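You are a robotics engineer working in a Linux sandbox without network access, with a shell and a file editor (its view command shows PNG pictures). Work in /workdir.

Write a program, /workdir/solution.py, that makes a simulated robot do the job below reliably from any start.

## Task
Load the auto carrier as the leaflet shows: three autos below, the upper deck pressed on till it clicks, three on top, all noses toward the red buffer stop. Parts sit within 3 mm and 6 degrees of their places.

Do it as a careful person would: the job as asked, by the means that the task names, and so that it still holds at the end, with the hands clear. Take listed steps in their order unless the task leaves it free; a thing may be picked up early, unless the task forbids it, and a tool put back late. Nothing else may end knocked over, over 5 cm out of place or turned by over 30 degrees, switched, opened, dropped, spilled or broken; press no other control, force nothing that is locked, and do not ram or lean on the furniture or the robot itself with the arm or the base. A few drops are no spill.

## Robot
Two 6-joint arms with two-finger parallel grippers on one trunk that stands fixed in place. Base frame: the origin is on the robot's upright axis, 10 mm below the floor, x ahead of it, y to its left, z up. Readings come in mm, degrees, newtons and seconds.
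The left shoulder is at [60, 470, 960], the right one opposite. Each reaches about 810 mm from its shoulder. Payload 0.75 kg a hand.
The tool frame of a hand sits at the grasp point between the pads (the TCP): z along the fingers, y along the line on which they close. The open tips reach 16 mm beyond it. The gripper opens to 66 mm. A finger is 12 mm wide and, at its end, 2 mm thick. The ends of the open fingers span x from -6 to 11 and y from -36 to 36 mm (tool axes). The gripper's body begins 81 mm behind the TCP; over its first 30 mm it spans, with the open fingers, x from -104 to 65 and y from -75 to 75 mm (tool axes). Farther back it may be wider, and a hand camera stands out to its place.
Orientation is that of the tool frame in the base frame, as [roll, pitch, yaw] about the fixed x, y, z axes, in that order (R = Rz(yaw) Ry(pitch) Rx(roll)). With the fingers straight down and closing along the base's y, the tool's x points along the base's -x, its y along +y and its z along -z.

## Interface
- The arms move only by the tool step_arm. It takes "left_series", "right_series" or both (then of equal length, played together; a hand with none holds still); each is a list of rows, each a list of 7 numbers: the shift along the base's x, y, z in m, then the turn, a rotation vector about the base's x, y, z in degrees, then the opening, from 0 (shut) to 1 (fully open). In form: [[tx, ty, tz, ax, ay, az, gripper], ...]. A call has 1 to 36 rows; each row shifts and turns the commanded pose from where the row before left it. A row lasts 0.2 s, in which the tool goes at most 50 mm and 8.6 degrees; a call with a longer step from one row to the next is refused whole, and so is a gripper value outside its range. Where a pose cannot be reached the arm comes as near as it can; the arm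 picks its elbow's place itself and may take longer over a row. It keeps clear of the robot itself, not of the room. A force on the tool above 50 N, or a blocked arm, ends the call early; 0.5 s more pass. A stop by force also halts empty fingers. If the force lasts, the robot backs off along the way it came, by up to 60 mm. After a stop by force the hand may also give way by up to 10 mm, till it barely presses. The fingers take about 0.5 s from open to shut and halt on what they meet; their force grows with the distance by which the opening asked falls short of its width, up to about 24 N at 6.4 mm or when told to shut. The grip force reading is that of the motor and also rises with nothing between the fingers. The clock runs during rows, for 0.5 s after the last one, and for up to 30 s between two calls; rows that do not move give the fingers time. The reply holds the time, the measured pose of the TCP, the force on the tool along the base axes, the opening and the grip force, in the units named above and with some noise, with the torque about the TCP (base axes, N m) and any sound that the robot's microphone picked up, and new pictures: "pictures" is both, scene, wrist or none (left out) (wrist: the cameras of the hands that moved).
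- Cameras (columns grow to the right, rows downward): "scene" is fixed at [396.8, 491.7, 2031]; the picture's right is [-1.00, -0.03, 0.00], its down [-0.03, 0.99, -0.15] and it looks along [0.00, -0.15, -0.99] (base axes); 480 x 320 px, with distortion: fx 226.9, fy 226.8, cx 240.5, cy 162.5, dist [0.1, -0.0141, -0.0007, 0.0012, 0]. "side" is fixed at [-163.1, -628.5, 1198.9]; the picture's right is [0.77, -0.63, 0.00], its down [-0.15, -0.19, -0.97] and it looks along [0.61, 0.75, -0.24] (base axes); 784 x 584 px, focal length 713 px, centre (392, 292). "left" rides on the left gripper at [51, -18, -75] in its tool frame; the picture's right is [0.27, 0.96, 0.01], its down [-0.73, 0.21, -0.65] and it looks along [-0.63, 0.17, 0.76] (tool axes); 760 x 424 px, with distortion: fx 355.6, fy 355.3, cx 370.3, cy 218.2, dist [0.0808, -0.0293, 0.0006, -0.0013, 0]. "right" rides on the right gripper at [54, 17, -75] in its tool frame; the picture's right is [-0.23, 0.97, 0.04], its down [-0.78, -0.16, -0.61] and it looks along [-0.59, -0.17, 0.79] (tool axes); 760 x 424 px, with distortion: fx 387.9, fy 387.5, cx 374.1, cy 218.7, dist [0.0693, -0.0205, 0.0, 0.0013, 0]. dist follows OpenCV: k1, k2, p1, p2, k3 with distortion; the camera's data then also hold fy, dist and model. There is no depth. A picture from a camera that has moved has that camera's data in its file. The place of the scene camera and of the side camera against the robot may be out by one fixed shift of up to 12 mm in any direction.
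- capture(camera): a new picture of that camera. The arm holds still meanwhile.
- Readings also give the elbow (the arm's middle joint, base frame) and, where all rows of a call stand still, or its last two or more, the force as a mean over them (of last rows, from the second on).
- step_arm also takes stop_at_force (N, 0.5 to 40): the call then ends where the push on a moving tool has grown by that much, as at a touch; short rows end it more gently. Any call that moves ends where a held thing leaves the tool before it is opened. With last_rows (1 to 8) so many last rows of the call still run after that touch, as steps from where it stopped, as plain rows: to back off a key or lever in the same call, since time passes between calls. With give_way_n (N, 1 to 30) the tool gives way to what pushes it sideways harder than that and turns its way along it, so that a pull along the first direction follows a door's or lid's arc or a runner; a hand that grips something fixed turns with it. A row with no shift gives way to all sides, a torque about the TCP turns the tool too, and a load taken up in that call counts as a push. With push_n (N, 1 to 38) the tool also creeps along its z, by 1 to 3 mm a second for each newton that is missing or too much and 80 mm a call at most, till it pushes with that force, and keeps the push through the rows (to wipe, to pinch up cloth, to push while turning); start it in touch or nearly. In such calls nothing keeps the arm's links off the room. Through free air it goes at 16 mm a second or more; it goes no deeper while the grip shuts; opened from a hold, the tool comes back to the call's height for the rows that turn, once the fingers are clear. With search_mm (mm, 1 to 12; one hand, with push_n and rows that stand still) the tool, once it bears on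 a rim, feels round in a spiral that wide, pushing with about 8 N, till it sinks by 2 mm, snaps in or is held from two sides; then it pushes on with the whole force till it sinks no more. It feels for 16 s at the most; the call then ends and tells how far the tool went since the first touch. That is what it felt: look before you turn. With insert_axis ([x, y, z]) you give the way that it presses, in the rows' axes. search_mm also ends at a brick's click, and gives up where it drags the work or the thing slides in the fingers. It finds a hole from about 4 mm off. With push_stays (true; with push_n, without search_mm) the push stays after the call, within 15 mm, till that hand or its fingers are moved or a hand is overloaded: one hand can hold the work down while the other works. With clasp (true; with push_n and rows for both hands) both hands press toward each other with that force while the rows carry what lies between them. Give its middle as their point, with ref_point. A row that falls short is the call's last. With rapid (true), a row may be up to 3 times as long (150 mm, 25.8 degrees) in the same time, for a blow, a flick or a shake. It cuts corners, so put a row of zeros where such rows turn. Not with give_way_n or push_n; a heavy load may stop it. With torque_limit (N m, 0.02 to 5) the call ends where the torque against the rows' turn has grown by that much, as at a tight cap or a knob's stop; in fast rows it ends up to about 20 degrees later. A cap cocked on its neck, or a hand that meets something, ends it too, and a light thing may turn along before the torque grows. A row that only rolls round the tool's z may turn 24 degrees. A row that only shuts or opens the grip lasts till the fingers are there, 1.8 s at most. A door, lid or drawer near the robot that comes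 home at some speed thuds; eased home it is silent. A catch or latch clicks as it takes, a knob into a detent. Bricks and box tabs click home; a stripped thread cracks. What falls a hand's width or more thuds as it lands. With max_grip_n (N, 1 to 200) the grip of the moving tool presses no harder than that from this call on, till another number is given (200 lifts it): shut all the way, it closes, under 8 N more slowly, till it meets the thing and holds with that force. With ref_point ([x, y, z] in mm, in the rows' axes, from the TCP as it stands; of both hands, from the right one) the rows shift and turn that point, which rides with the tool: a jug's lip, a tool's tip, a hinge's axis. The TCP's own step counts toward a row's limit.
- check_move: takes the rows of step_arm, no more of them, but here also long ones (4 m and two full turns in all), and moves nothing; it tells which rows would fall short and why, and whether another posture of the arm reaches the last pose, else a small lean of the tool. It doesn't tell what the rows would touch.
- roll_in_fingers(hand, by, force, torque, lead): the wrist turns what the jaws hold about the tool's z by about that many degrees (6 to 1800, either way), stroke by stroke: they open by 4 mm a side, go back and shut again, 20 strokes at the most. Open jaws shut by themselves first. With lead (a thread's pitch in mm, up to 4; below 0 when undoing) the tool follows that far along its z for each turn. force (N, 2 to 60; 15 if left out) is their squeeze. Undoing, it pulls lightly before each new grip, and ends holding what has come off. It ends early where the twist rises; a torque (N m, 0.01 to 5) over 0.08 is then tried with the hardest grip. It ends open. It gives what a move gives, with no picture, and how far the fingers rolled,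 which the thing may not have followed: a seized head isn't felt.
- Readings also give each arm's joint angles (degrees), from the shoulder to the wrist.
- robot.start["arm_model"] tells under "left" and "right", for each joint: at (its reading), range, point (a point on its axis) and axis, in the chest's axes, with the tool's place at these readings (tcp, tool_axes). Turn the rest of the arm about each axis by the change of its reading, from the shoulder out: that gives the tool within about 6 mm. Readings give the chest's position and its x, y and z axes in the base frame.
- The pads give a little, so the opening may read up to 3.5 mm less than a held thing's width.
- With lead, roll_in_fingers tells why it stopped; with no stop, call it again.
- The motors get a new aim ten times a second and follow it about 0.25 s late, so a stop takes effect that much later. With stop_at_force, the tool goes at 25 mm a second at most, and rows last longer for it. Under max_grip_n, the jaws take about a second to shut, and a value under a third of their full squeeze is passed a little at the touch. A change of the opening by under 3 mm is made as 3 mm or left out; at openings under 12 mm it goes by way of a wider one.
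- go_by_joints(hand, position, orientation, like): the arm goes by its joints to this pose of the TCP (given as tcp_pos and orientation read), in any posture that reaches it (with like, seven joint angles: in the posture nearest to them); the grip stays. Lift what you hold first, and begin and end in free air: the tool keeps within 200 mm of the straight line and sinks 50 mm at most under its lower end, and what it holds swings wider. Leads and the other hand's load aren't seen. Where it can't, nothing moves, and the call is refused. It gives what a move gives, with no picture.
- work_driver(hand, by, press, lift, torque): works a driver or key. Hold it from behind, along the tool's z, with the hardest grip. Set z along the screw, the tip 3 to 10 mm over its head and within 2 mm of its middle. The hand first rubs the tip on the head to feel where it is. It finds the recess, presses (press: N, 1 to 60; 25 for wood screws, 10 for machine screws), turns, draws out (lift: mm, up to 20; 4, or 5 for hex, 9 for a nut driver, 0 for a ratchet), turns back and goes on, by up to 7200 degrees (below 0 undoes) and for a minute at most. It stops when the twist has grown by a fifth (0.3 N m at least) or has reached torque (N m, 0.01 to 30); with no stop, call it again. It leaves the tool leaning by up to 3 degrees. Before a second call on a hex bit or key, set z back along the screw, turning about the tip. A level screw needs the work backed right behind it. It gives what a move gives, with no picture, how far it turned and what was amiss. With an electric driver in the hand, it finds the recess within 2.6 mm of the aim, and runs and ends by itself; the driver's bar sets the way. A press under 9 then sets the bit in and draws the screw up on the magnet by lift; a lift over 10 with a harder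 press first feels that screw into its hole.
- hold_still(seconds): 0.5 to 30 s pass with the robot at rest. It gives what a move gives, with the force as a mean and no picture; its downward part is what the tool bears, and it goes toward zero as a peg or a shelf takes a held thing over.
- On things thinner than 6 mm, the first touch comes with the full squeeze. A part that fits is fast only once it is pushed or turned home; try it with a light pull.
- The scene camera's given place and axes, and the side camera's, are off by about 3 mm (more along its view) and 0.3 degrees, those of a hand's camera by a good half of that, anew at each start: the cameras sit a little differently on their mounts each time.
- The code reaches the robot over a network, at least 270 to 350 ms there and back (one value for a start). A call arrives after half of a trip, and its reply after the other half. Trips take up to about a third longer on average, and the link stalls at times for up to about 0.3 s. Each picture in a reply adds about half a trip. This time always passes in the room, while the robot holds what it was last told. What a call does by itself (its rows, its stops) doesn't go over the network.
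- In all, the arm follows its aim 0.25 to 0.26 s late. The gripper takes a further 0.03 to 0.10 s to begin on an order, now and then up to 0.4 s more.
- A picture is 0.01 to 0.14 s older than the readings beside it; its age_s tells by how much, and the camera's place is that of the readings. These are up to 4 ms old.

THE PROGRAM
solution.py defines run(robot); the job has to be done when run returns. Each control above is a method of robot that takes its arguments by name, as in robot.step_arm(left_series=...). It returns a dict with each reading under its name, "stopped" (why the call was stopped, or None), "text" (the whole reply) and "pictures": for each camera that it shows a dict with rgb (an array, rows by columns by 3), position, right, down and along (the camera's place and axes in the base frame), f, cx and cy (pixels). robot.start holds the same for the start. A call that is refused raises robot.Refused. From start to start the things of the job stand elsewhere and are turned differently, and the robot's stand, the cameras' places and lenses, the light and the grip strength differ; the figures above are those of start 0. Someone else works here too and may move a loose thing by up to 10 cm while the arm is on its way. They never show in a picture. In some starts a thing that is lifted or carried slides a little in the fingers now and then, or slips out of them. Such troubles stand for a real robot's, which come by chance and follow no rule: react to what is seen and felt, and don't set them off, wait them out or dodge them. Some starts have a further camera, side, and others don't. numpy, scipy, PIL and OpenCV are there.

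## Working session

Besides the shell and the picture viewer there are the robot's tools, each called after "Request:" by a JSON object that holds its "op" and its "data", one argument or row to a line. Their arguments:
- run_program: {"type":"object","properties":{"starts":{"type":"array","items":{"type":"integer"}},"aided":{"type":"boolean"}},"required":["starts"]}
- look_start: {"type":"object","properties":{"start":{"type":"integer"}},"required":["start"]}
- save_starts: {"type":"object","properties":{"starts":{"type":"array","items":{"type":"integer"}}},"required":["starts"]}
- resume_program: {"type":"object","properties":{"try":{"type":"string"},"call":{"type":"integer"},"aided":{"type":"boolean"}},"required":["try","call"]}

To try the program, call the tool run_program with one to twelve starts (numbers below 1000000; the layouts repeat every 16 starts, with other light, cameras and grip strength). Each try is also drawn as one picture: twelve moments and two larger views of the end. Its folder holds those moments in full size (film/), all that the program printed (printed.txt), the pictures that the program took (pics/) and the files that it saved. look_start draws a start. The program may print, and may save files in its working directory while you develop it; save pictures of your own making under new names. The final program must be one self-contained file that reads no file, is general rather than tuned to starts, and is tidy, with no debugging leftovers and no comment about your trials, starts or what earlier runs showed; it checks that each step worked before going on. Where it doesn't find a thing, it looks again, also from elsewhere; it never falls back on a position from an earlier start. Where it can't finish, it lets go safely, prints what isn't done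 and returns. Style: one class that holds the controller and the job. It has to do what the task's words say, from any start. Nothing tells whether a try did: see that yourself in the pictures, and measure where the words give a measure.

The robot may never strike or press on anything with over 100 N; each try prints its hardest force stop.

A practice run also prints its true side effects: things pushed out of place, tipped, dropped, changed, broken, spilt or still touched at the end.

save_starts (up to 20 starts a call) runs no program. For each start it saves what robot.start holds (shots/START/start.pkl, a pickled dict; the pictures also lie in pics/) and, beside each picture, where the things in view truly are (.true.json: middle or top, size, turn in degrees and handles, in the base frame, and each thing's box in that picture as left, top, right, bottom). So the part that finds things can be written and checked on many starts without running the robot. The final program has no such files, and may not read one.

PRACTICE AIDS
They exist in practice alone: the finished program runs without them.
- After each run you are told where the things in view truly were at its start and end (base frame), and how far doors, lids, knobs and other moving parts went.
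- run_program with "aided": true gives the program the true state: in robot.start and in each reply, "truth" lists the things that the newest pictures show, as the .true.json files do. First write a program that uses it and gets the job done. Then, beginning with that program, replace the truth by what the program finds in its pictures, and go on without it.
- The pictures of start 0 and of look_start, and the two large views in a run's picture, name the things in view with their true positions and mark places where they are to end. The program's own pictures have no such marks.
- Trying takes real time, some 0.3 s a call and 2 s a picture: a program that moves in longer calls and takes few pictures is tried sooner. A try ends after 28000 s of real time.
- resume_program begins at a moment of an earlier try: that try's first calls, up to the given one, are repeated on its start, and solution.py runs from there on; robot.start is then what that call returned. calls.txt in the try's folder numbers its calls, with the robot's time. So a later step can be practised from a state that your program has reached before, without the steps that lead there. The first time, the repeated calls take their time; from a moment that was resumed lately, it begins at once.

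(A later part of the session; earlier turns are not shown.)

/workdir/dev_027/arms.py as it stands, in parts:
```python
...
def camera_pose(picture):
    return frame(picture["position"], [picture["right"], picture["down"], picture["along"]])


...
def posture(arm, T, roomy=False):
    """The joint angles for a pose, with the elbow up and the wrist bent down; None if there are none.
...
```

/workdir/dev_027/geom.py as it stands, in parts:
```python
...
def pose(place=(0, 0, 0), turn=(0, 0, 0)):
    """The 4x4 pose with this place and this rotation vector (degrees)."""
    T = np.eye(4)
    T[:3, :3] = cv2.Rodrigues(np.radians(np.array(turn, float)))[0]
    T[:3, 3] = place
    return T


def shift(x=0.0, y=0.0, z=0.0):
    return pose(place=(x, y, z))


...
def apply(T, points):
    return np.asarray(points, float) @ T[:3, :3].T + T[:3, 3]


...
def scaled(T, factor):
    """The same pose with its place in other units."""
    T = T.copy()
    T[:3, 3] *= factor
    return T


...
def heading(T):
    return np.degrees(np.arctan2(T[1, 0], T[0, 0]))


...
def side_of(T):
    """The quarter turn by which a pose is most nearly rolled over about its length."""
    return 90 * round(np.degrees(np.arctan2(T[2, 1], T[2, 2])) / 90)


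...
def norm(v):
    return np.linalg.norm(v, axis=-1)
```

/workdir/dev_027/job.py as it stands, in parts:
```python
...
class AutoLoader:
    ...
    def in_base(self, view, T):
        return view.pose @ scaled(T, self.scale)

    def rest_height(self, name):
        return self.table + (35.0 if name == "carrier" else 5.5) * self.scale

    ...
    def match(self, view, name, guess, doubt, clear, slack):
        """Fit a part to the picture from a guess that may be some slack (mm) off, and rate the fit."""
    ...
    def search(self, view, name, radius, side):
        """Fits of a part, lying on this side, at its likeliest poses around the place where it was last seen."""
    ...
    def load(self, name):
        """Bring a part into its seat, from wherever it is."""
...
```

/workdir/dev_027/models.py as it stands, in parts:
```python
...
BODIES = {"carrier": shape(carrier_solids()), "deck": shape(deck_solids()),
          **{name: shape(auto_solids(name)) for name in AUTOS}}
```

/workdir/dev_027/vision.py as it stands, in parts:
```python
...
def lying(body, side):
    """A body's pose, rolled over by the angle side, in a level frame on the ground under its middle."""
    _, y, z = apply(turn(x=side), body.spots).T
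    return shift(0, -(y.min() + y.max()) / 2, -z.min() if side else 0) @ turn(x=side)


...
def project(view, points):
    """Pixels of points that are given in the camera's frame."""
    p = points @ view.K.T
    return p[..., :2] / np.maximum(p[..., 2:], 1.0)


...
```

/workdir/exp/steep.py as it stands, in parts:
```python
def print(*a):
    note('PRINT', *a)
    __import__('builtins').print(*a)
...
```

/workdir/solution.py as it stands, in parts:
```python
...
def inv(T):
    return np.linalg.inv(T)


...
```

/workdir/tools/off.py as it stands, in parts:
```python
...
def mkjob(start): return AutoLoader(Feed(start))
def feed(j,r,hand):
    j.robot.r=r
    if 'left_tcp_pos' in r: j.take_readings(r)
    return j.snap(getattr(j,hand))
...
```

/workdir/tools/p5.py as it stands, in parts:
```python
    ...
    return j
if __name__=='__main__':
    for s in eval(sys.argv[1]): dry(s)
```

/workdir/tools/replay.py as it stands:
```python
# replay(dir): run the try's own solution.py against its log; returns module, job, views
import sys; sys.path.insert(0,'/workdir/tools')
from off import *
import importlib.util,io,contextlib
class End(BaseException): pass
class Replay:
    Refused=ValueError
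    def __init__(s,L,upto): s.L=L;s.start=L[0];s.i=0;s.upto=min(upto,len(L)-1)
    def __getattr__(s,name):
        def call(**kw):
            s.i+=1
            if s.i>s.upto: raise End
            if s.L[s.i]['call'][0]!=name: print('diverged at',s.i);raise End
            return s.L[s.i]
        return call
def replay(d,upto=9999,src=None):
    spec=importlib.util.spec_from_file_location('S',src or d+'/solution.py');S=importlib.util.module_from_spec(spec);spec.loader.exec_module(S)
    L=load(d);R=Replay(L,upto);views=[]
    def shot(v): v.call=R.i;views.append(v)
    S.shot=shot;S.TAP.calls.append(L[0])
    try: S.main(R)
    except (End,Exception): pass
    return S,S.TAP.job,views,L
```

View /workdir/runs/027_start93/film.png

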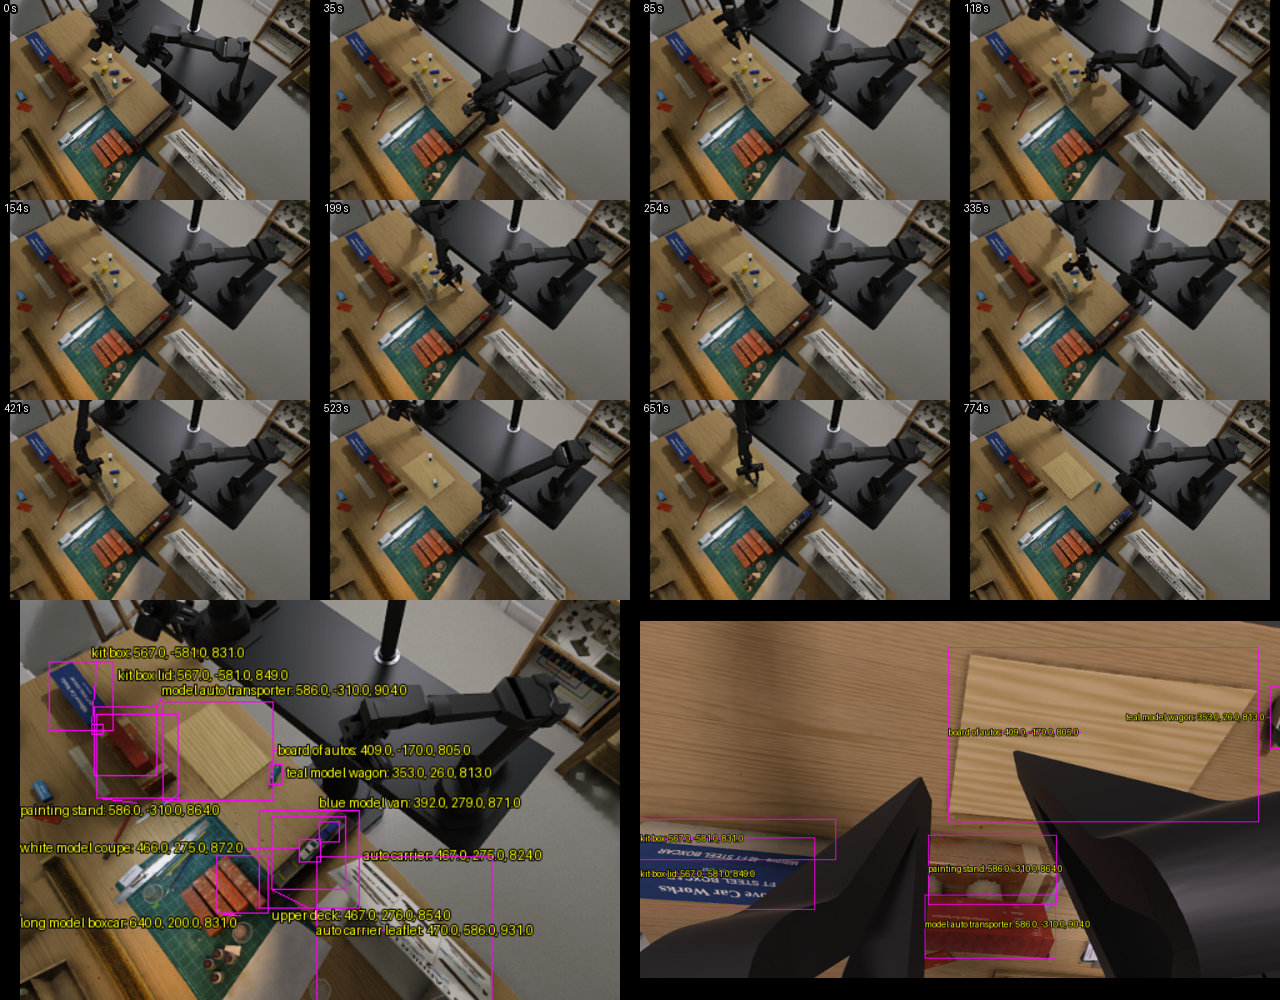

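```bash
cd /workdir; python3 - <<'E'
import cv2,numpy as np
d='runs/027_start93/pics/'
n=['311','318','320','322','325','328','330','349']
ims=[cv2.imread(d+k+'_left.png') for k in n]
for k,i in zip(n,ims): cv2.putText(i,k,(8,28),0,0.9,(0,255,255),2)
cv2.imwrite('/tmp/m93.png',np.vstack([np.hstack(ims[i:i+2]) for i in range(0,8,2)]))
E
cat tools/resume.py | head -40; echo ----; cat exp/sab.py | head -70; echo ---; sed -n 100,112p solution.py; sed -n 166,173p solution.py; sed -n 344,388p solution.py
```

```text
# resume.py exp.py RUN:call [RUN:call ...] : dev build whose restored(robot) gives the job as it was after that call
import sys; sys.path.insert(0,'/workdir/tools')
from replay import *
import base64,zlib,build,replay as RP
from multiprocessing import Pool
def state(a):
    run,call=a.split(':');call=int(call);f=f'/tmp/state_{run}_{call}.pkl'
    if not os.path.exists(f):
        spec=importlib.util.spec_from_file_location('S',f'runs/{run}/solution.py');S=importlib.util.module_from_spec(spec);spec.loader.exec_module(S)
        L=load('runs/'+run);keep={};S.TAP.calls.append(L[0])
        class R(Replay):
            def __getattr__(s,name):
                if s.i==call-1: keep.update({x.hand:(x.command.copy(),x.opening) for x in S.TAP.job.arms})
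                return Replay.__getattr__(s,name)
        try: S.main(R(L,call))
        except End: pass
        j=S.TAP.job
        if not L[call]['stopped']:
            for x in j.arms: x.command,x.opening=keep[x.hand]
        pickle.dump((L[call]['left_tcp_pos'],{k:v for k,v in j.__dict__.items() if k not in('robot','rough')}),open(f,'wb'))
    return pickle.load(open(f,'rb'))
st=Pool(2).map(state,sys.argv[2:],1)
s=build.build('dev',sys.argv[1])
s+='''
def restored(robot):
    import base64, zlib
    states = pickle.loads(zlib.decompress(base64.b64decode(%r)))
    j = AutoLoader.__new__(AutoLoader); TAP.job = j
    j.__dict__.update(min(states, key=lambda s: norm(np.subtract(s[0], robot.start['left_tcp_pos'])))[1]); j.robot = robot
    return j
'''%base64.b64encode(zlib.compress(pickle.dumps(st))).decode()
open('solution.py','w').write(s)
----
def print(*a):
    note('PRINT', *a)
    if not str(a[0]).startswith('Setback'): __import__('builtins').print(*a)
class Sab(AutoLoader):
    done = False
    def place(self, arm, hover):
        name = arm.held
        mode = int(abs(self.robot.start['left_tcp_pos'][0]) * 10) % 3
        if not self.done and name == self.order[(0, 1, 4)[mode]]:
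            self.done = True
            print('sabotage mode', mode)
            base = self.base(name)
            self.put(base, self.things[base].pose @ shift((1, -1, 1)[mode] * 72 * self.scale), NUDGED)
        super().place(arm, hover)
def main(robot):
    TAP.job = j = Sab(robot)
    j.work()
---
    """The pose T, turned end for end if that brings its heading nearer to another's."""
    return T if T[:3, 0] @ like[:3, 0] > 0 else T @ turn(z=180)


def tilt(T):
    return np.degrees(np.arccos(np.clip(T[2, 2], -1, 1)))


def side_of(T):
    """The quarter turn by which a pose is most nearly rolled over about its length."""
    return 90 * round(np.degrees(np.arctan2(T[2, 1], T[2, 2])) / 90)




def lying(body, side):
    """A body's pose, rolled over by the angle side, in a level frame on the ground under its middle."""
    _, y, z = apply(turn(x=side), body.spots).T
    return shift(0, -(y.min() + y.max()) / 2, -z.min() if side else 0) @ turn(x=side)


def plan_view(view, centre, radius, cell):
    """A square grid of points in a level plane, and their pixels."""
    steps = np.arange(-radius, radius, cell)
    grid = centre + np.stack(np.meshgrid(steps, steps, [0]), -1)[:, :, 0]
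    return grid, project(view, apply(inv(view.pose), grid))


def likely_poses(view, body, centre, radius, scale, count, side):
    """The poses around a centre at which the picture's paints and edges lie most as a body's do.

    The body stands upright, or lies rolled over by the angle side.
    """
    half = np.abs(body.spots).max(0)
    cell, pitch = (1.8, 12) if half[0] < 60 else (3.0, 3)
    size = 2 * int(norm(half) / cell) + 3
    steps = (np.arange(2 * size) - size + 0.5) * cell / 2
    x, y = np.meshgrid(steps, steps)
    rest = lying(body, side)
    near = np.abs(y) < norm(half[1:])
    depth, paints = cast(body, apply(inv(rest), (0, 0, 1e4)),
                         np.c_[x[near], y[near], np.full(near.sum(), -1e4)] @ rest[:3, :3])
    top = scale * 1e4 * (1 - np.percentile(depth[paints >= 0], 30))
    grid, pixels = plan_view(view, centre + (0, 0, top), radius, scale * cell / 2)
    tones, seen = tone(sample(view.smooth, pixels)), cv2.erode(sample(view.clear, pixels), np.ones((3, 3)))
    kinds, counts = np.unique(paints[paints >= 0], return_counts=True)
    stencils = np.zeros((*x.shape, len(kinds)), np.float32)
    stencils[near] = paints[:, None] == kinds
    likes = np.dstack([likeness(tones, paint) - 0.25 for paint in kinds])
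    layers = cv2.split(halved(np.dstack([likes, grain(tones * STRESS * 14)]) * seen[..., None]))
    yaws, scores = np.arange(0, 360, pitch), []
    for yaw in yaws:
        turned = cv2.warpAffine(stencils, cv2.getRotationMatrix2D((size - 0.5,) * 2, -float(yaw), 1), x.shape)
        lines = grain(3 * turned)
        pattern = halved(np.dstack([turned / np.sqrt(counts) / np.sqrt(counts).sum(),
                                    0.4 * lines / np.square(lines).sum()]))
        scores.append(sum(cv2.filter2D(layer, -1, part, borderType=cv2.BORDER_CONSTANT)
                          for layer, part in zip(layers, cv2.split(pattern))))
    score, best, places = np.max(scores, 0), np.argmax(scores, 0), halved(grid) - (0, 0, top)
    poses, least = [], max(0.5 * score.max(), 0.05)
    while len(poses) < count and score.max() > least:
        at = np.unravel_index(score.argmax(), score.shape)
        poses.append(pose(places[at], (0, 0, yaws[best[at]])) @ scaled(rest, scale))
        score[norm(places - places[at]) < 15] = 0
    return poses
```

View /tmp/m93.png

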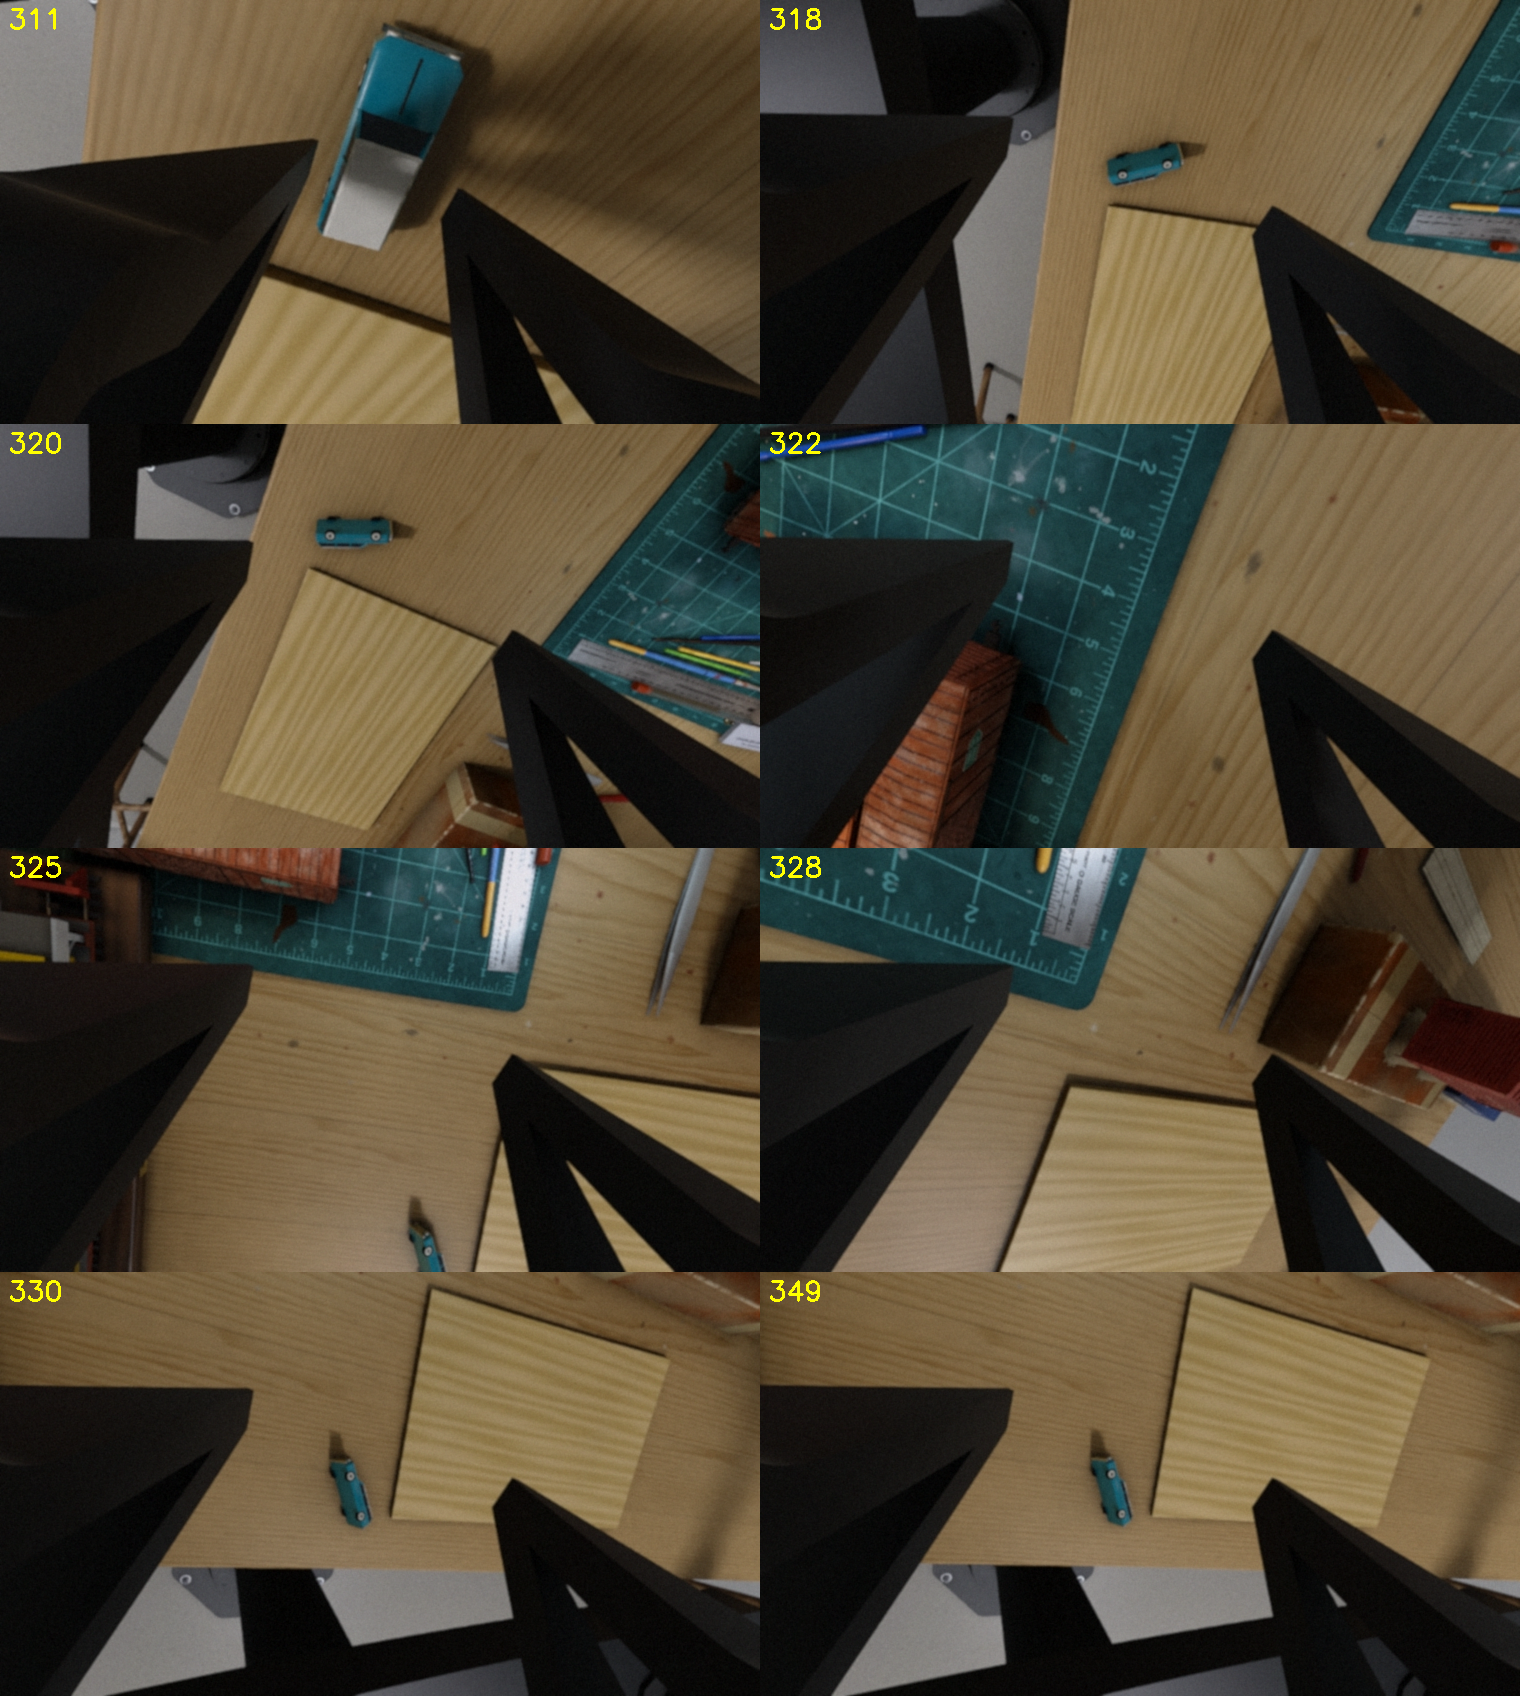

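```bash
cd /workdir; cat tools/off.py; cat runs/027_start93/pics/318_left.json; echo; sed -n 124,343p solution.py; sed -n 388,512p solution.py
```

```text
# offline helpers: a job object fed from logs
import sys; sys.path.insert(0,'/workdir/tools')
from util import *
import job as J
from job import *
J.note=lambda *a:None;J.shot=lambda v:None;J.keep=lambda j:None
class Feed:
    def __init__(s,start): s.start=start
    def capture(s,camera): return s.r
def mkjob(start): return AutoLoader(Feed(start))
def feed(j,r,hand):
    j.robot.r=r
    if 'left_tcp_pos' in r: j.take_readings(r)
    return j.snap(getattr(j,hand))
def truth(L,first=True):
    out={}
    for r in (L[::-1] if first else L):
        for t in r.get('truth') or []:
            out[short(t['name']) or t['name']]=t
    return out
{"position": [325.2, 130.0, 1095.3], "right": [0.9989, 0.0455, -0.0021], "down": [0.04, -0.8529, 0.5204], "along": [0.0219, -0.5199, -0.8539], "f": 376.5, "cx": 369.0, "cy": 214.9, "fy": 376.7, "dist": [0.0824, -0.0183, 0.0003, 0.0002, 0], "model": "radial", "age_s": 0.034}


# ---------------------------------------------------------------- shapes

PAINT = {
    "red": (140, 30, 22), "orange": (180, 90, 22), "yellow": (180, 142, 26),
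    "teal": (32, 98, 90), "blue": (32, 54, 115), "white": (180, 172, 156),
    "glass": (26, 29, 30), "tyre": (20, 18, 16), "load bed": (98, 66, 36),
    "chock": (145, 112, 28), "floor": (84, 75, 64), "sill": (140, 133, 123),
    "oxide": (72, 28, 20), "buffer": (110, 21, 16), "plinth": (50, 30, 20),
}


def slab(x, y, half_length, half_width, bottom, top):
    """The corners of an upright box."""
    return [(x + a * half_length, y + b * half_width, z) for a in (1, -1) for b in (1, -1) for z in (bottom, top)]


def across(*points):
    """These corners together with their mirror images on the other flank."""
    return [(x, side * y, z) for x, y, z in points for side in (1, -1)]


def shape(solids):
    """A body made of convex solids, each given as (paint, corners)."""
    planes, first, spots, ways = [], [], [], []
    for _, corners in solids:
        hull = ConvexHull(corners)
        first.append(len(planes))
        planes.extend(np.unique(hull.equations.round(5), axis=0))
        for i, k in np.ndindex(hull.neighbors.shape):
            j = hull.neighbors[i, k]
            if i < j and hull.equations[i, :3] @ hull.equations[j, :3] < 0.999:
                a, b = hull.points[np.delete(hull.simplices[i], k)]
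                length = norm(b - a)
                count = int(min(length / 1.4, 4 * np.sqrt(length)))
                spots += [a + (b - a) * (n + 0.5) / count for n in range(count)]
                ways += [(b - a) / length] * count
    return Record(solids=[np.array(c, float) for _, c in solids],
                  paints=np.array([list(PAINT).index(p) for p, _ in solids]),
                  planes=np.array(planes), first=np.array(first),
                  spots=np.array(spots), ways=np.array(ways))


def lying(body, side):
    """A body's pose, rolled over by the angle side, in a level frame on the ground under its middle."""
    _, y, z = apply(turn(x=side), body.spots).T
    return shift(0, -(y.min() + y.max()) / 2, -z.min() if side else 0) @ turn(x=side)


def cast(body, eye, rays):
    """For each ray from the eye: where it meets the body (in ray lengths) and on which paint."""
    room = -(body.planes[:, :3] @ eye + body.planes[:, 3]).astype(np.float32)
    slope = body.planes[:, :3].astype(np.float32) @ rays.T.astype(np.float32)
    reach = room[:, None] / (slope + 1e-12)
    depth, paint = np.full(len(rays), np.inf), np.full(len(rays), -1)
    for a, b, colour in zip(body.first, [*body.first[1:], None], body.paints):
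        enter = np.where(slope[a:b] < 0, reach[a:b], -np.inf).max(0)
        leave = np.where(slope[a:b] < 0, np.inf, reach[a:b]).min(0)
        hit = (enter < leave) & (enter < depth) & (enter > 0)
        depth[hit], paint[hit] = enter[hit], colour
    return depth, paint


# -------------------------------------------------------------- pictures

def tone(rgb):
    """Colours as two hue axes and a damped brightness, so that shade changes them little."""
    rgb = np.asarray(rgb, np.float32)
    light = norm(rgb)[..., None] + 25
    hues = np.float32([[1.3, -1.3, 0], [0.55, 0.55, -1.1]])
    return np.concatenate([np.log(rgb + light / 5 + 8) @ hues.T, 0.33 * np.log(light)], -1)


TONES = tone(list(PAINT.values()))
STRESS = np.float32([1, 1, 1.7])


def likeness(tones, paint):
    """How much these tones look like a paint, from 0 to 1. Strong and dark hues vary the most."""
    aim = TONES[paint]
    spread = 0.13 + 0.2 * norm(aim[:2]) + max(1.6 - aim[2], 0)
    return np.exp(-0.5 * np.square((tones - aim) / np.float32([spread, spread, 0.14])).sum(-1))


def develop(picture):
    """A picture freed of lens distortion, with its lens matrix."""
    K = np.array([[picture["f"], 0, picture["cx"] - 0.5],
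                  [0, picture.get("fy", picture["f"]), picture["cy"] - 0.5], [0, 0, 1]])
    rgb = np.asarray(picture["rgb"], np.float32)
    size = rgb.shape[1::-1]
    lens = np.array(picture.get("dist", np.zeros(5)), float)
    u, v = cv2.initUndistortRectifyMap(K, lens, None, K, size, cv2.CV_32F)
    rgb = cv2.remap(rgb, u, v, cv2.INTER_LINEAR, borderMode=cv2.BORDER_REPLICATE)
    clear = (u > 1) & (v > 1) & (u < size[0] - 2) & (v < size[1] - 2)
    return Record(rgb=rgb, smooth=cv2.GaussianBlur(rgb, (3, 3), 0.7), K=K, clear=clear.astype(np.uint8))


def project(view, points):
    """Pixels of points that are given in the camera's frame."""
    p = points @ view.K.T
    return p[..., :2] / np.maximum(p[..., 2:], 1.0)


def sample(image, pixels):
    """The image's values at these pixels (rows by columns by 2); zero outside it."""
    return cv2.remap(image, pixels.astype(np.float32), None, cv2.INTER_LINEAR)


def outline(view, body, T, margin=0):
    """The mask of the pixels that a body covers."""
    mask = np.zeros(view.clear.shape, np.uint8)
    for corners in body.solids:
        pixels = np.clip(project(view, apply(T, corners)), -2e4, 2e4)
        cv2.fillConvexPoly(mask, cv2.convexHull(pixels.round().astype(np.int32)), 1)
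    return cv2.dilate(mask, np.ones((2 * margin + 1,) * 2, np.uint8))


def showing(view, body, T):
    """What part of a body lies in the picture and is not hidden by the fingers."""
    return sample(view.clear, project(view, apply(T, body.spots))[None]).mean()


def visible_edges(view, body, T, clear):
    """The body's edge points at which one paint meets another, or the background, in this view."""
    spots = apply(T, body.spots)
    keep = (spots[:, 2] > 10) & (sample(clear, project(view, spots)[None])[0] > 0)
    spots, ways = body.spots[keep], body.ways[keep]
    eye = inv(T)[:3, 3]
    rays = spots - eye
    aside = np.cross(rays, ways)
    facing = norm(aside) / norm(rays)
    aside *= (0.6 / view.K[0, 0] / np.maximum(facing, 1e-6))[:, None]
    depth, paint = cast(body, eye, np.r_[rays - aside, rays + aside])
    depth, paint = depth.reshape(2, -1), paint.reshape(2, -1)
    behind = (1 - depth.min(0)) * norm(rays)
    good = (paint[0] != paint[1]) & (np.abs(behind) < 2.0) & (facing > 0.25)
    return Record(spots=spots[good], ways=ways[good], paints=paint[:, good])


def edge_matches(view, edges, T, clear, reach):
    """Across each edge point: where the picture has edges, and how well their colours suit it."""
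    spots = apply(T, edges.spots)
    pixels = project(view, spots)
    along = project(view, apply(T, edges.spots + edges.ways)) - pixels
    weight = np.minimum(norm(along) / 2, 1)
    along /= norm(along)[:, None]
    normal = np.c_[-along[:, 1], along[:, 0]]
    steps = np.arange(-reach - 2, reach + 2.1, 0.5)
    lines = pixels[:, None] + steps[:, None] * normal[:, None]
    rgb = sum(sample(view.rgb, lines + k * along[:, None]) for k in (-1.2, 0, 1.2)) / 3
    seen = sample(clear, lines) > 0
    slope = norm(rgb[:, 4:] + rgb[:, 3:-1] - rgb[:, 1:-3] - rgb[:, :-4])
    low, mid, high = slope[:, 1:-3], slope[:, 2:-2], slope[:, 3:-1]
    peak = (mid > low) & (mid >= high) & (mid > 10) & seen[:, :-8] & seen[:, 8:]
    offset = steps[4:-4] + 0.25 * (high - low) / np.maximum(2 * mid - low - high, 1e-3) * peak
    tones = tone(rgb)
    known = edges.paints >= 0
    apart = norm(tones - TONES[edges.paints][:, :, None])
    both = known.all(0)
    apart = np.where(both[:, None], apart, np.minimum(apart, 1.0) * known[:, :, None])
    contrast = np.where(both, norm(TONES[edges.paints[0]] - TONES[edges.paints[1]]), 0.25)
    side = (apart[0] - apart[1]) / contrast[:, None]
    sharp = mid / np.maximum(cv2.dilate(slope, np.ones((1, 9)))[:, 2:-2], 1)
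    suit = np.clip(side[:, 8:] - side[:, :-8], 0, 1) * peak * sharp
    pull = normal @ view.K[:2, :2] / spots[:, 2:]
    pull = np.c_[pull, -(pull * spots[:, :2]).sum(1) / spots[:, 2]] @ T[:3, :3]
    jacobian = np.c_[pull, np.radians(np.cross(edges.spots, pull))]
    return Record(offset=offset, suit=suit, weight=weight, jacobian=jacobian)


def fit(view, body, guess, doubt, clear, reaches):
    """Lay a body's edges on the picture's, near a guessed pose in the camera's frame.

    doubt gives how far off the guess may be, along and about the body's axes. The result has
    the pose, the share of the visible edges that were met, and the information on the pose.
    """
    T, prior = guess, np.diag(1 / np.square(doubt, dtype=float))
    for reach in reaches:
        edges = visible_edges(view, body, T, clear)
        if len(edges.spots) < 12:
            return Record(pose=T, share=0.0, count=0, info=np.zeros((6, 6)))
        match = edge_matches(view, edges, T, clear, reach)
        J, drift, step = match.jacobian, twist(inv(guess) @ T), np.zeros(6)
        for width in np.geomspace(reach / 2, max(reach / 6, 0.6), 8):
            miss = match.offset - (J @ step)[:, None]
            votes = match.suit ** 2 * np.exp(-0.5 * (miss / width) ** 2)
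            total = votes.sum(1)
            aim = (votes * match.offset).sum(1) / (total + 1e-9)
            weight = match.weight * total / (total + 0.15) / (1 + width ** 2)
            info = J.T @ (J * weight[:, None])
            step = np.linalg.solve(info + prior, J.T @ (weight * aim) - prior @ drift)
        T = T @ pose(step[:3], step[3:])
    miss = match.offset - (J @ step)[:, None]
    met = (np.minimum(2 * match.suit, 1) * np.exp(-0.5 * miss ** 2)).max(1)
    return Record(pose=T, share=np.average(met, weights=match.weight), count=met @ match.weight, info=info)


def rays_through(view, T, columns, rows):
    """The eye and the rays through these pixels, in the frame of a body at pose T."""
    return inv(T)[:3, 3], np.c_[columns, rows, np.ones(len(rows))] @ inv(view.K).T @ T[:3, :3]


def agreement(view, body, T, clear):
    """How well the picture has the body's paints where they belong, from 0 to 1. Its first paint counts most."""
    rows, columns = np.nonzero(outline(view, body, T) & clear)
    if len(rows) < 50:
        return 0.0
    some = np.random.default_rng(0).integers(len(rows), size=600)
    paints = cast(body, *rays_through(view, T, columns[some], rows[some]))[1]
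    tones, paints = tone(view.smooth[rows[some], columns[some]])[paints >= 0], paints[paints >= 0]
    if not len(paints):
        return 0.0
    tones -= np.clip(np.median(tones - TONES[paints], 0), (-0.06, -0.12, -0.25), (0.06, 0.12, 0.1))
    kinds, counts = np.unique(paints, return_counts=True)
    likes = np.array([likeness(tones[paints == paint], paint).mean() for paint in kinds])
    counts[kinds == body.paints[0]] += len(paints) // 3
    return np.prod((likes + 0.02) ** (counts / counts.sum()))




def grain(image):
    """Where an image has edges, the cosine and sine of twice their direction."""
    x, y = np.atleast_3d(cv2.Sobel(image, -1, 1, 0) / 4, cv2.Sobel(image, -1, 0, 1) / 4)
    field = np.dstack([(x * x - y * y).sum(2), 2 * (x * y).sum(2)]) / (1 + (x * x + y * y).sum(2, keepdims=True))
    return cv2.GaussianBlur(field, (0, 0), 0.8)


def halved(image):
    return cv2.resize(image, None, fx=0.5, fy=0.5, interpolation=cv2.INTER_AREA)


# ------------------------------------------- the parts, at nominal size

AUTOS = {"red": "coupe", "white": "coupe", "teal": "wagon", "orange": "wagon",
         "yellow": "pickup", "blue": "van"}
BAYS = (-72, 0, 72)
DECK_FLOOR = 22.5


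def title(name):
    return f"{name} {AUTOS[name]}" if name in AUTOS else name


def bay_solids(z):
    """The chocks and rails of three bays on a floor at this height."""
    solids = []
    for x in BAYS:
        for side in (1, -1):
            chock = [(19.4, 0), (21.4, 2.3), (24.0, 2.3), (24.0, 0)]
            rail = [(11.4, 0), (13.1, 3.5), (12.6, 0)]
            solids += [("chock", across(*[(x + side * a, 11.5, z + h) for a, h in chock])),
                       ("chock", [(x + end * 21.6, side * y, z + h) for end in (1, -1) for y, h in rail])]
    return solids


def carrier_solids():
    """The carrier on its plinth: origin in the middle of its floor, x toward the buffer stop."""
    solids = [("plinth", slab(0, 0, 150, 34.8, -32.0, -19.1)), ("floor", slab(0, 0, 117.1, 17.0, -1, 0)),
              ("oxide", slab(0, 0, 118.1, 18.3, -5.0, -0.7)), ("buffer", slab(131.3, 0, 1.7, 14.0, -6.8, 1.4))]
    for side in (1, -1):
        strut = [(131.0, 2.6), (133.0, 2.6), (145.5, -13.2), (133.0, -13.2)]
        solids.append(("buffer", [(x, side * y, z) for y in (7.4, 10.1) for x, z in strut]))
        solids += [("oxide", slab(end * 108, side * 14.4, 3.4, 3.4, 0, 4.2)) for end in (1, -1)]
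    return solids + bay_solids(0)


def deck_solids():
    """The upper deck: origin under its middle, level with its feet. The sills are dark on the inside."""
    solids = [("floor", slab(0, 0, 113.9, 15.35, DECK_FLOOR - 1, DECK_FLOOR))]
    for side in (1, -1):
        solids += [("sill", slab(0, side * 16.3, 113.9, 0.95, 16.9, 25.7)),
                   ("floor", slab(0, side * 15.3, 113.9, 0.05, DECK_FLOOR, 25.7))]
        solids += [("sill", slab(x, side * 14.4, 1.4, 1.4, 0.0, 20)) for x in (-108, -36, 36, 108)]
    return solids + bay_solids(DECK_FLOOR)


def auto_solids(paint):
    """An auto: origin on the ground between its wheels, x toward its nose."""
    kind = AUTOS[paint]
    back, roof_back, roof_front, front, top = {
        "coupe": (-25.0, -9.3, 4.2, 9.0, 16.1), "wagon": (-26.5, -24.6, 6.1, 10.8, 16.3),
        "pickup": (-4.3, -3.9, 7.2, 11.0, 15.7), "van": (-27.1, -25.8, 6.5, 11.0, 16.1)}[kind]
    flank, belt, roof = 10.8, 8.5, 8.7
    low, waist = 3.1, 11.6

    def section(x, height):
        return (x, flank, low), (x, flank, 8.3), (x, belt, height)

    def window(corners, inward):
        return "glass", [np.add(c, np.multiply(inward, k / 10)) for c in corners for k in (-1, 1)]

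    nose = [(28.4, 8.0, 4.0), (28.4, 8.0, 10.0), *section(25.6, 10.8), *section(11, waist)]
    solids = [(paint, across((back, belt, waist), (roof_back, roof, top),
                             (roof_front, roof, top), (front, belt, waist))),
              window(across((front, roof, waist), (roof_front, roof - 1, top)), (-1, 0, -1))]
    if kind != "van":
        solids.append(window(across((back, roof, waist), (roof_back, roof - 1, top)), (1, 0, -1)))
    if kind == "wagon":
        solids.append(("white", slab(-9.25, 0, 15.35, 8.6, top - 1 / 4, top + 1 / 8)))
    if kind == "pickup":
        solids += [(paint, across(*nose, *section(back, waist))), ("load bed", slab(-15.5, 0, 11, 9.2, 4, 7.4)),
                   (paint, slab(-27.1, 0, 0.7, 9.6, low, 11.0))]
        solids += [(paint, slab(-15.5, side * 9.9, 11, 0.7, low, 11.0)) for side in (1, -1)]
    else:
        solids.append((paint, across(*nose, *section(-26.5, waist), (-28.0, 9.0, low), (-28.0, 9.0, 10.0))))
    foot, head = (-1.4, -1.4) if kind == "van" else (back + 1.5, roof_back + 1.0)
    pane = [(foot, belt, waist), (head, roof, top), (roof_front - 1, roof, top), (front - 1, belt, waist)]
    rim = np.radians(np.arange(15, 360, 30))
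    for side in (1, -1):
        solids.append(window([(x, side * y, z) for x, y, z in pane], (0, -side, 0)))
        for axle in (17, -17):
            for colour, radius, out in (("tyre", 4.1, 1), ("white", 2.8, 2)):
                solids.append((colour, [(axle + radius * np.cos(a), side * y, 4.3 + radius * np.sin(a))
                                        for a in rim for y in (7 + out, flank + out / 10)]))
    return solids


BODIES = {"carrier": shape(carrier_solids()), "deck": shape(deck_solids()),
          **{name: shape(auto_solids(name)) for name in AUTOS}}


# ----------------------------------------------------------- the leaflet

PAGE = np.array([402.0, 293.0])
PAGE_LEAN = 30.0
DRAWINGS = [
    (0.35, [(14, 6), (287, 6), (287, 25), (14, 25)]),
    (0.80, [(15, 106), (24, 90), (36, 89), (130, 112), (121, 128)]),
    (0.45, [(143, 115), (152, 97), (164, 97), (259, 119), (249, 136)]),
    (0.45, [(271, 119), (280, 101), (301, 100), (388, 122), (379, 140)]),
    (0.70, [(287, 84), (292, 76), (373, 92), (369, 101)]),
    (0.40, [(15, 248), (36, 222), (116, 239), (130, 252), (121, 270)]),
    (0.80, [(143, 226), (166, 201), (243, 216), (259, 231), (249, 249)]),
    (0.35, [(268, 161), (388, 161), (388, 173), (268, 173)]),
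    (0.75, [(271, 217), (388, 217), (388, 245), (271, 245)]),
]
# Where the page shows the auto of each bay: the lower ones, then the upper ones, rearmost first.
DRAWN_AUTOS = [[(175, 84)], [(201, 89)], [(227, 95)],
               [(47, 210), (301, 231)], [(73, 216), (329, 231)], [(98, 221), (357, 231)]]
DRAWN_TINTS = {"red": (0.20, 0.12), "orange": (0.13, 0.16), "yellow": (0.12, 0.32),
               "teal": (-0.06, 0.02), "blue": (-0.09, -0.35), "white": (0.02, 0.06)}
```

```bash
cd /workdir; ls runs/027_start93/pics | grep -v json | head -22 | tr '\n' ' '; echo; cat tools/util.py | head -60; cat tools/logs.py | head -50; ls runs/*/log.pkl | wc -l; ls runs/*/dbg.pkl | wc -l; grep -n "DEV" dev/job.py | cut -c1-220
```

```text
000_left.png 000_right.png 000_scene.png 000_side.png 003_left.png 006_left.png 010_left.png 013_left.png 016_left.png 019_left.png 023_right.png 026_right.png 030_right.png 033_right.png 038_left.png 040_left.png 048_left.png 053_left.png 056_left.png 062_left.png 066_right.png 069_right.png 
import sys,time,json,os,pickle,re,glob
sys.path[:0]=['/workdir/tools','/workdir/dev']
from models import *
from logs import load
from mont import mont
from lay import things
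np.set_printoptions(suppress=True,precision=2,linewidth=220)
def short(n): return {'auto carrier':'carrier','upper deck':'deck'}.get(n, n.split()[0] if n.split()[0] in AUTOS and ' model ' in n else None)
def true_pose(t,s):
    n=short(t['name'])
    return shift(*t['centre'][:2],t['centre'][2]+{'carrier':12.5,'deck':-13}.get(n,-8.2)*s)@turn(z=t['yaw'])
def cam_pose(c):
    T=np.eye(4);T[:3,:3]=Rotation.from_matrix(np.c_[c['right'],c['down'],c['along']]).as_matrix();T[:3,3]=c['position'];return T
def toolT(r,h):
    T=np.eye(4);T[:3,:3]=Rotation.from_euler('xyz',r[h+'_orientation'],degrees=True).as_matrix();T[:3,3]=r[h+'_tcp_pos'];return T
def draw(view,res,k=2,crop=True,gain=1.4):
    im=cv2.resize(np.clip(view.rgb[...,::-1]*gain,0,255).astype(np.uint8),None,fx=k,fy=k,interpolation=cv2.INTER_CUBIC)
    A=[]
    for r in (res if isinstance(res,list) else [res]):
        if not hasattr(r,'dbg'): continue
        e,m,aim,w,st,met=r.dbg
        px=(project(view,apply(r.pose,e.spots))+.5)*k-.5;A.append(px)
        for p,g in zip(px,met): cv2.circle(im,(int(round(p[0])),int(round(p[1]))),1 if k>1 else 0,(0,255,0) if g>.5 else (255,0,255),-1)
    if crop and A:
        A=np.vstack(A);a=np.maximum(A.min(0)-15,0).astype(int);b=(A.max(0)+15).astype(int);im=im[a[1]:b[1],a[0]:b[0]].copy()
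    return im
def label(im,t):
    im=np.ascontiguousarray(im)
    for k,l in enumerate(str(t).split('\n')):
        cv2.putText(im,l,(4,16+16*k),0,.5,(0,0,0),3);cv2.putText(im,l,(4,16+16*k),0,.5,(255,255,255),1)
    return im
import pickle,cv2,numpy as np
def load(d):
    L=pickle.load(open(d+'/log.pkl','rb'))
    for r in L:
        for v in r.get('pictures',{}).values():
            if v['rgb'].ndim<3: v['rgb']=np.ascontiguousarray(cv2.imdecode(v['rgb'],1)[...,::-1])
    return L
107
70
57:        for line in reply["text"].splitlines():  #DEV
58:            if not line.startswith(("left", "right", "chest", "time_s", "stopped")): note("text", line[:200])  #DEV
74:                note("stopped", reply["stopped"])  #DEV
108:        note("drive", arm.hand, len(steps), goals[-1][:3, 3], "err", gap(goals[-1], self.tool(arm)))  #DEV
207:        view.fits = []  #DEV
208:        shot(view)  #DEV
318:        self.fits = fits  #DEV
319:        if found: note("  see", name, len(fits), "%.2f %.2f %d" % (found.share, found.paint, found.count), gap(thing.pose, self.in_base(view, found.pose)) if thing else twist(self.in_base(view, found.pose))[:3].round
320:        if found: view.fits.append((name, found.pose))  #DEV
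359:        if sighting.misfit > 12: note("  misfit", name, sighting.misfit)  #DEV
408:        self.sd = np.sqrt(np.diag(inv(H)))  #DEV
487:            note("leaflet", orders[best], totals[best], totals[second])  #DEV
520:            note("survey", arm.offsets, np.median(arm.mount_errors, 0)[:3], self.scale, self.table)  #DEV
536:        note("redness", len(values), np.mean(values or [0.0]))  #DEV
619:                best.roll = getattr(job, "roll", ()) + (int(roll),)  #DEV
649:        self.rough = rough  #DEV
681:                note("  relay", count, spot[:2, 3], heading(spot), cost, job.cost)  #DEV
704:        note("pick", arm.hand, name, job.cost, "side", job.side, "roll", job.roll, tips(job.grip), "lean", np.degrees(np.arcsin(job.grip[2, 0])), job.opening)  #DEV
731:        note("gripped", arm.width, job.width, tips(inv(arm.hold)))  #DEV
753:        view.fits.append((arm.held, found.pose))  #DEV
755:        note("  hold", len(fits), "%.2f %.2f %d" % (found.share, found.paint, found.count), twist(change))  #DEV
831:            note("  miss", off.ravel())  #DEV
877:                note("push", force, gap(touch, self.tool(arm)))  #DEV
902:        if norm(off[:3]) < 30 and thing.sightings: note("seated?", name, off)  #DEV
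955:            note("SETBACK", setback if isinstance(setback, RuntimeError) else traceback.format_exc())  #DEV
965:            keep(self)  #DEV
1019:            note(traceback.format_exc())  #DEV
```

Request:
{"op": "save_starts", "data": {
  "starts": [93]
}}

```text
shots/93: start.pkl, pics/000_scene.true.json, pics/000_right.true.json, pics/000_left.true.json, pics/000_side.true.json
```

```bash
cd /workdir; cat > tools/m1.py <<'E'
import sys; sys.path.insert(0,'/workdir/tools')
from off import *
def view93(k,px):
    j=mkjob(pickle.load(open('shots/93/start.pkl','rb')));j.scale=1.035;j.table=802;j.upset=True;j.ground=np.zeros((1,3))
    p=json.load(open(f'runs/027_start93/pics/{k}_left.json'));p['rgb']=cv2.imread(f'runs/027_start93/pics/{k}_left.png')[...,::-1]
    j.left.joints=posture(j.left,camera_pose(p)@inv(j.left.mount))
    v=feed(j,{'pictures':{'left':p}},'left')
    a=apply(inv(v.pose),(353,26,813));b=inv(v.K)@(*px,1)
    R=Rotation.align_vectors([a/norm(a)],[b/norm(b)])[0];v.pose=v.pose@pose((0,0,0),R.as_rotvec(degrees=True))
    return j,v
PICS=((318,(386,163)),(320,(353,108)),(330,(351,220)))
if __name__=='__main__':
  out=[]
  for k,px in PICS:
    j,v=view93(k,px)
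    for last in [(380,60,j.rest_height('teal')+35)]:
        j.last_seen['teal']=shift(*last)
        fits=[f for side in (0,90,180) for f in j.search(v,'teal',220,side)]
        fits.sort(key=lambda f:-f.merit)
        print(k,len(fits))
        im=np.clip(v.rgb[...,::-1]*1.3,0,255).astype(np.uint8).copy()
        for i,f in enumerate(fits[:7]):
            T=j.in_base(v,f.pose);print('   ',T[:3,3].round(),round(heading(T)),side_of(T),'share %.2f paint %.2f count %d score %.2f merit %.2f'%(f.share,f.paint,f.count,f.score,f.merit))
            c=cv2.convexHull(project(v,apply(f.pose,BODIES['teal'].spots)).astype(np.int32));cv2.polylines(im,[c],True,(255,0,255));cv2.putText(im,str(i),tuple(c[0,0].tolist()),0,.5,(0,255,255))
        out.append(im)
        for side in (90,-90):
          for yaw in (19,199):
            g=pose((353,26,802),(0,0,yaw))@scaled(lying(BODIES['teal'],side),j.scale)
            f=j.match(v,'teal',g,(6,6,12,6,6,8),v.clear,6);T=j.in_base(v,f.pose);print('  true',T[:3,3].round(),round(heading(T)),side_of(T),'share %.2f paint %.2f count %d score %.2f merit %.2f'%(f.share,f.paint,f.count,f.score,f.merit))
  cv2.imwrite('/tmp/m1.png',np.vstack(out))
E
python3 tools/m1.py
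```

```text
318 39
    [349.  31. 812.] 16 90 share 0.58 paint 0.58 count 139 score 0.34 merit 3.96
    [349.  31. 813.] -163 -90 share 0.54 paint 0.57 count 129 score 0.31 merit 3.56
    [538.  76. 860.] -97 -180 share 0.45 paint 0.63 count 106 score 0.28 merit 2.93
    [566.  88. 827.] 83 180 share 0.46 paint 0.62 count 99 score 0.28 merit 2.83
    [540.  75. 855.] 83 180 share 0.45 paint 0.62 count 102 score 0.28 merit 2.81
    [561.  -6. 821.] -95 -180 share 0.52 paint 0.56 count 85 score 0.29 merit 2.66
    [536.  11. 852.] 174 0 share 0.49 paint 0.38 count 169 score 0.18 merit 2.40
  true [349.  30. 812.] 17 90 share 0.56 paint 0.58 count 129 score 0.33 merit 3.73
  true [353.  21. 806.] -156 90 share 0.31 paint 0.44 count 94 score 0.14 merit 1.34
  true [354.  18. 818.] 31 -90 share 0.16 paint 0.29 count 52 score 0.05 merit 0.34
  true [349.  31. 812.] -163 -90 share 0.55 paint 0.57 count 132 score 0.32 merit 3.63
320 39
    [351.  33. 816.] 16 90 share 0.71 paint 0.54 count 174 score 0.39 merit 5.09
    [351.  32. 812.] -164 -90 share 0.56 paint 0.54 count 135 score 0.30 merit 3.50
    [568.  62. 826.] 84 180 share 0.47 paint 0.62 count 80 score 0.29 merit 2.63
    [538.  24. 859.] -97 -180 share 0.47 paint 0.61 count 85 score 0.29 merit 2.63
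    [542.  62. 860.] 84 180 share 0.42 paint 0.62 count 73 score 0.26 merit 2.24
    [548.  -2. 845.] 176 0 share 0.44 paint 0.44 count 108 score 0.19 merit 2.03
    [548.  83. 856.] -99 -180 share 0.36 paint 0.59 count 60 score 0.21 merit 1.66
  true [351.  32. 813.] 16 90 share 0.70 paint 0.56 count 172 score 0.40 merit 5.20
  true [356.  20. 808.] -158 90 share 0.43 paint 0.45 count 88 score 0.19 merit 1.82
  true [354.  19. 807.] 11 -90 share 0.37 paint 0.42 count 77 score 0.15 merit 1.36
  true [351.  31. 811.] -163 -90 share 0.56 paint 0.53 count 137 score 0.30 merit 3.53
330 34
    [352.  36. 823.] 17 90 share 0.65 paint 0.50 count 147 score 0.32 merit 3.90
    [351.  35. 821.] -163 -90 share 0.56 paint 0.48 count 129 score 0.27 merit 3.06
    [363.  34. 843.] -162 90 share 0.27 paint 0.34 count 76 score 0.09 merit 0.80
    [362.  36. 855.] 23 -90 share 0.25 paint 0.33 count 69 score 0.08 merit 0.69
    [283. 124. 856.] 4 0 share 0.40 paint 0.13 count 155 score 0.05 merit 0.63
    [264. 123. 860.] -176 0 share 0.39 paint 0.09 count 157 score 0.04 merit 0.45
    [350.  28. 821.] 22 -180 share 0.36 paint 0.44 count 25 score 0.08 merit 0.41
  true [352.  35. 821.] 17 90 share 0.65 paint 0.50 count 147 score 0.32 merit 3.94
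  true [350.  21. 805.] -162 90 share 0.38 paint 0.44 count 99 score 0.17 merit 1.65
  true [355.  22. 810.] 18 -90 share 0.34 paint 0.41 count 75 score 0.14 merit 1.21
  true [351.  34. 819.] -163 -90 share 0.57 paint 0.47 count 129 score 0.27 merit 3.05
```

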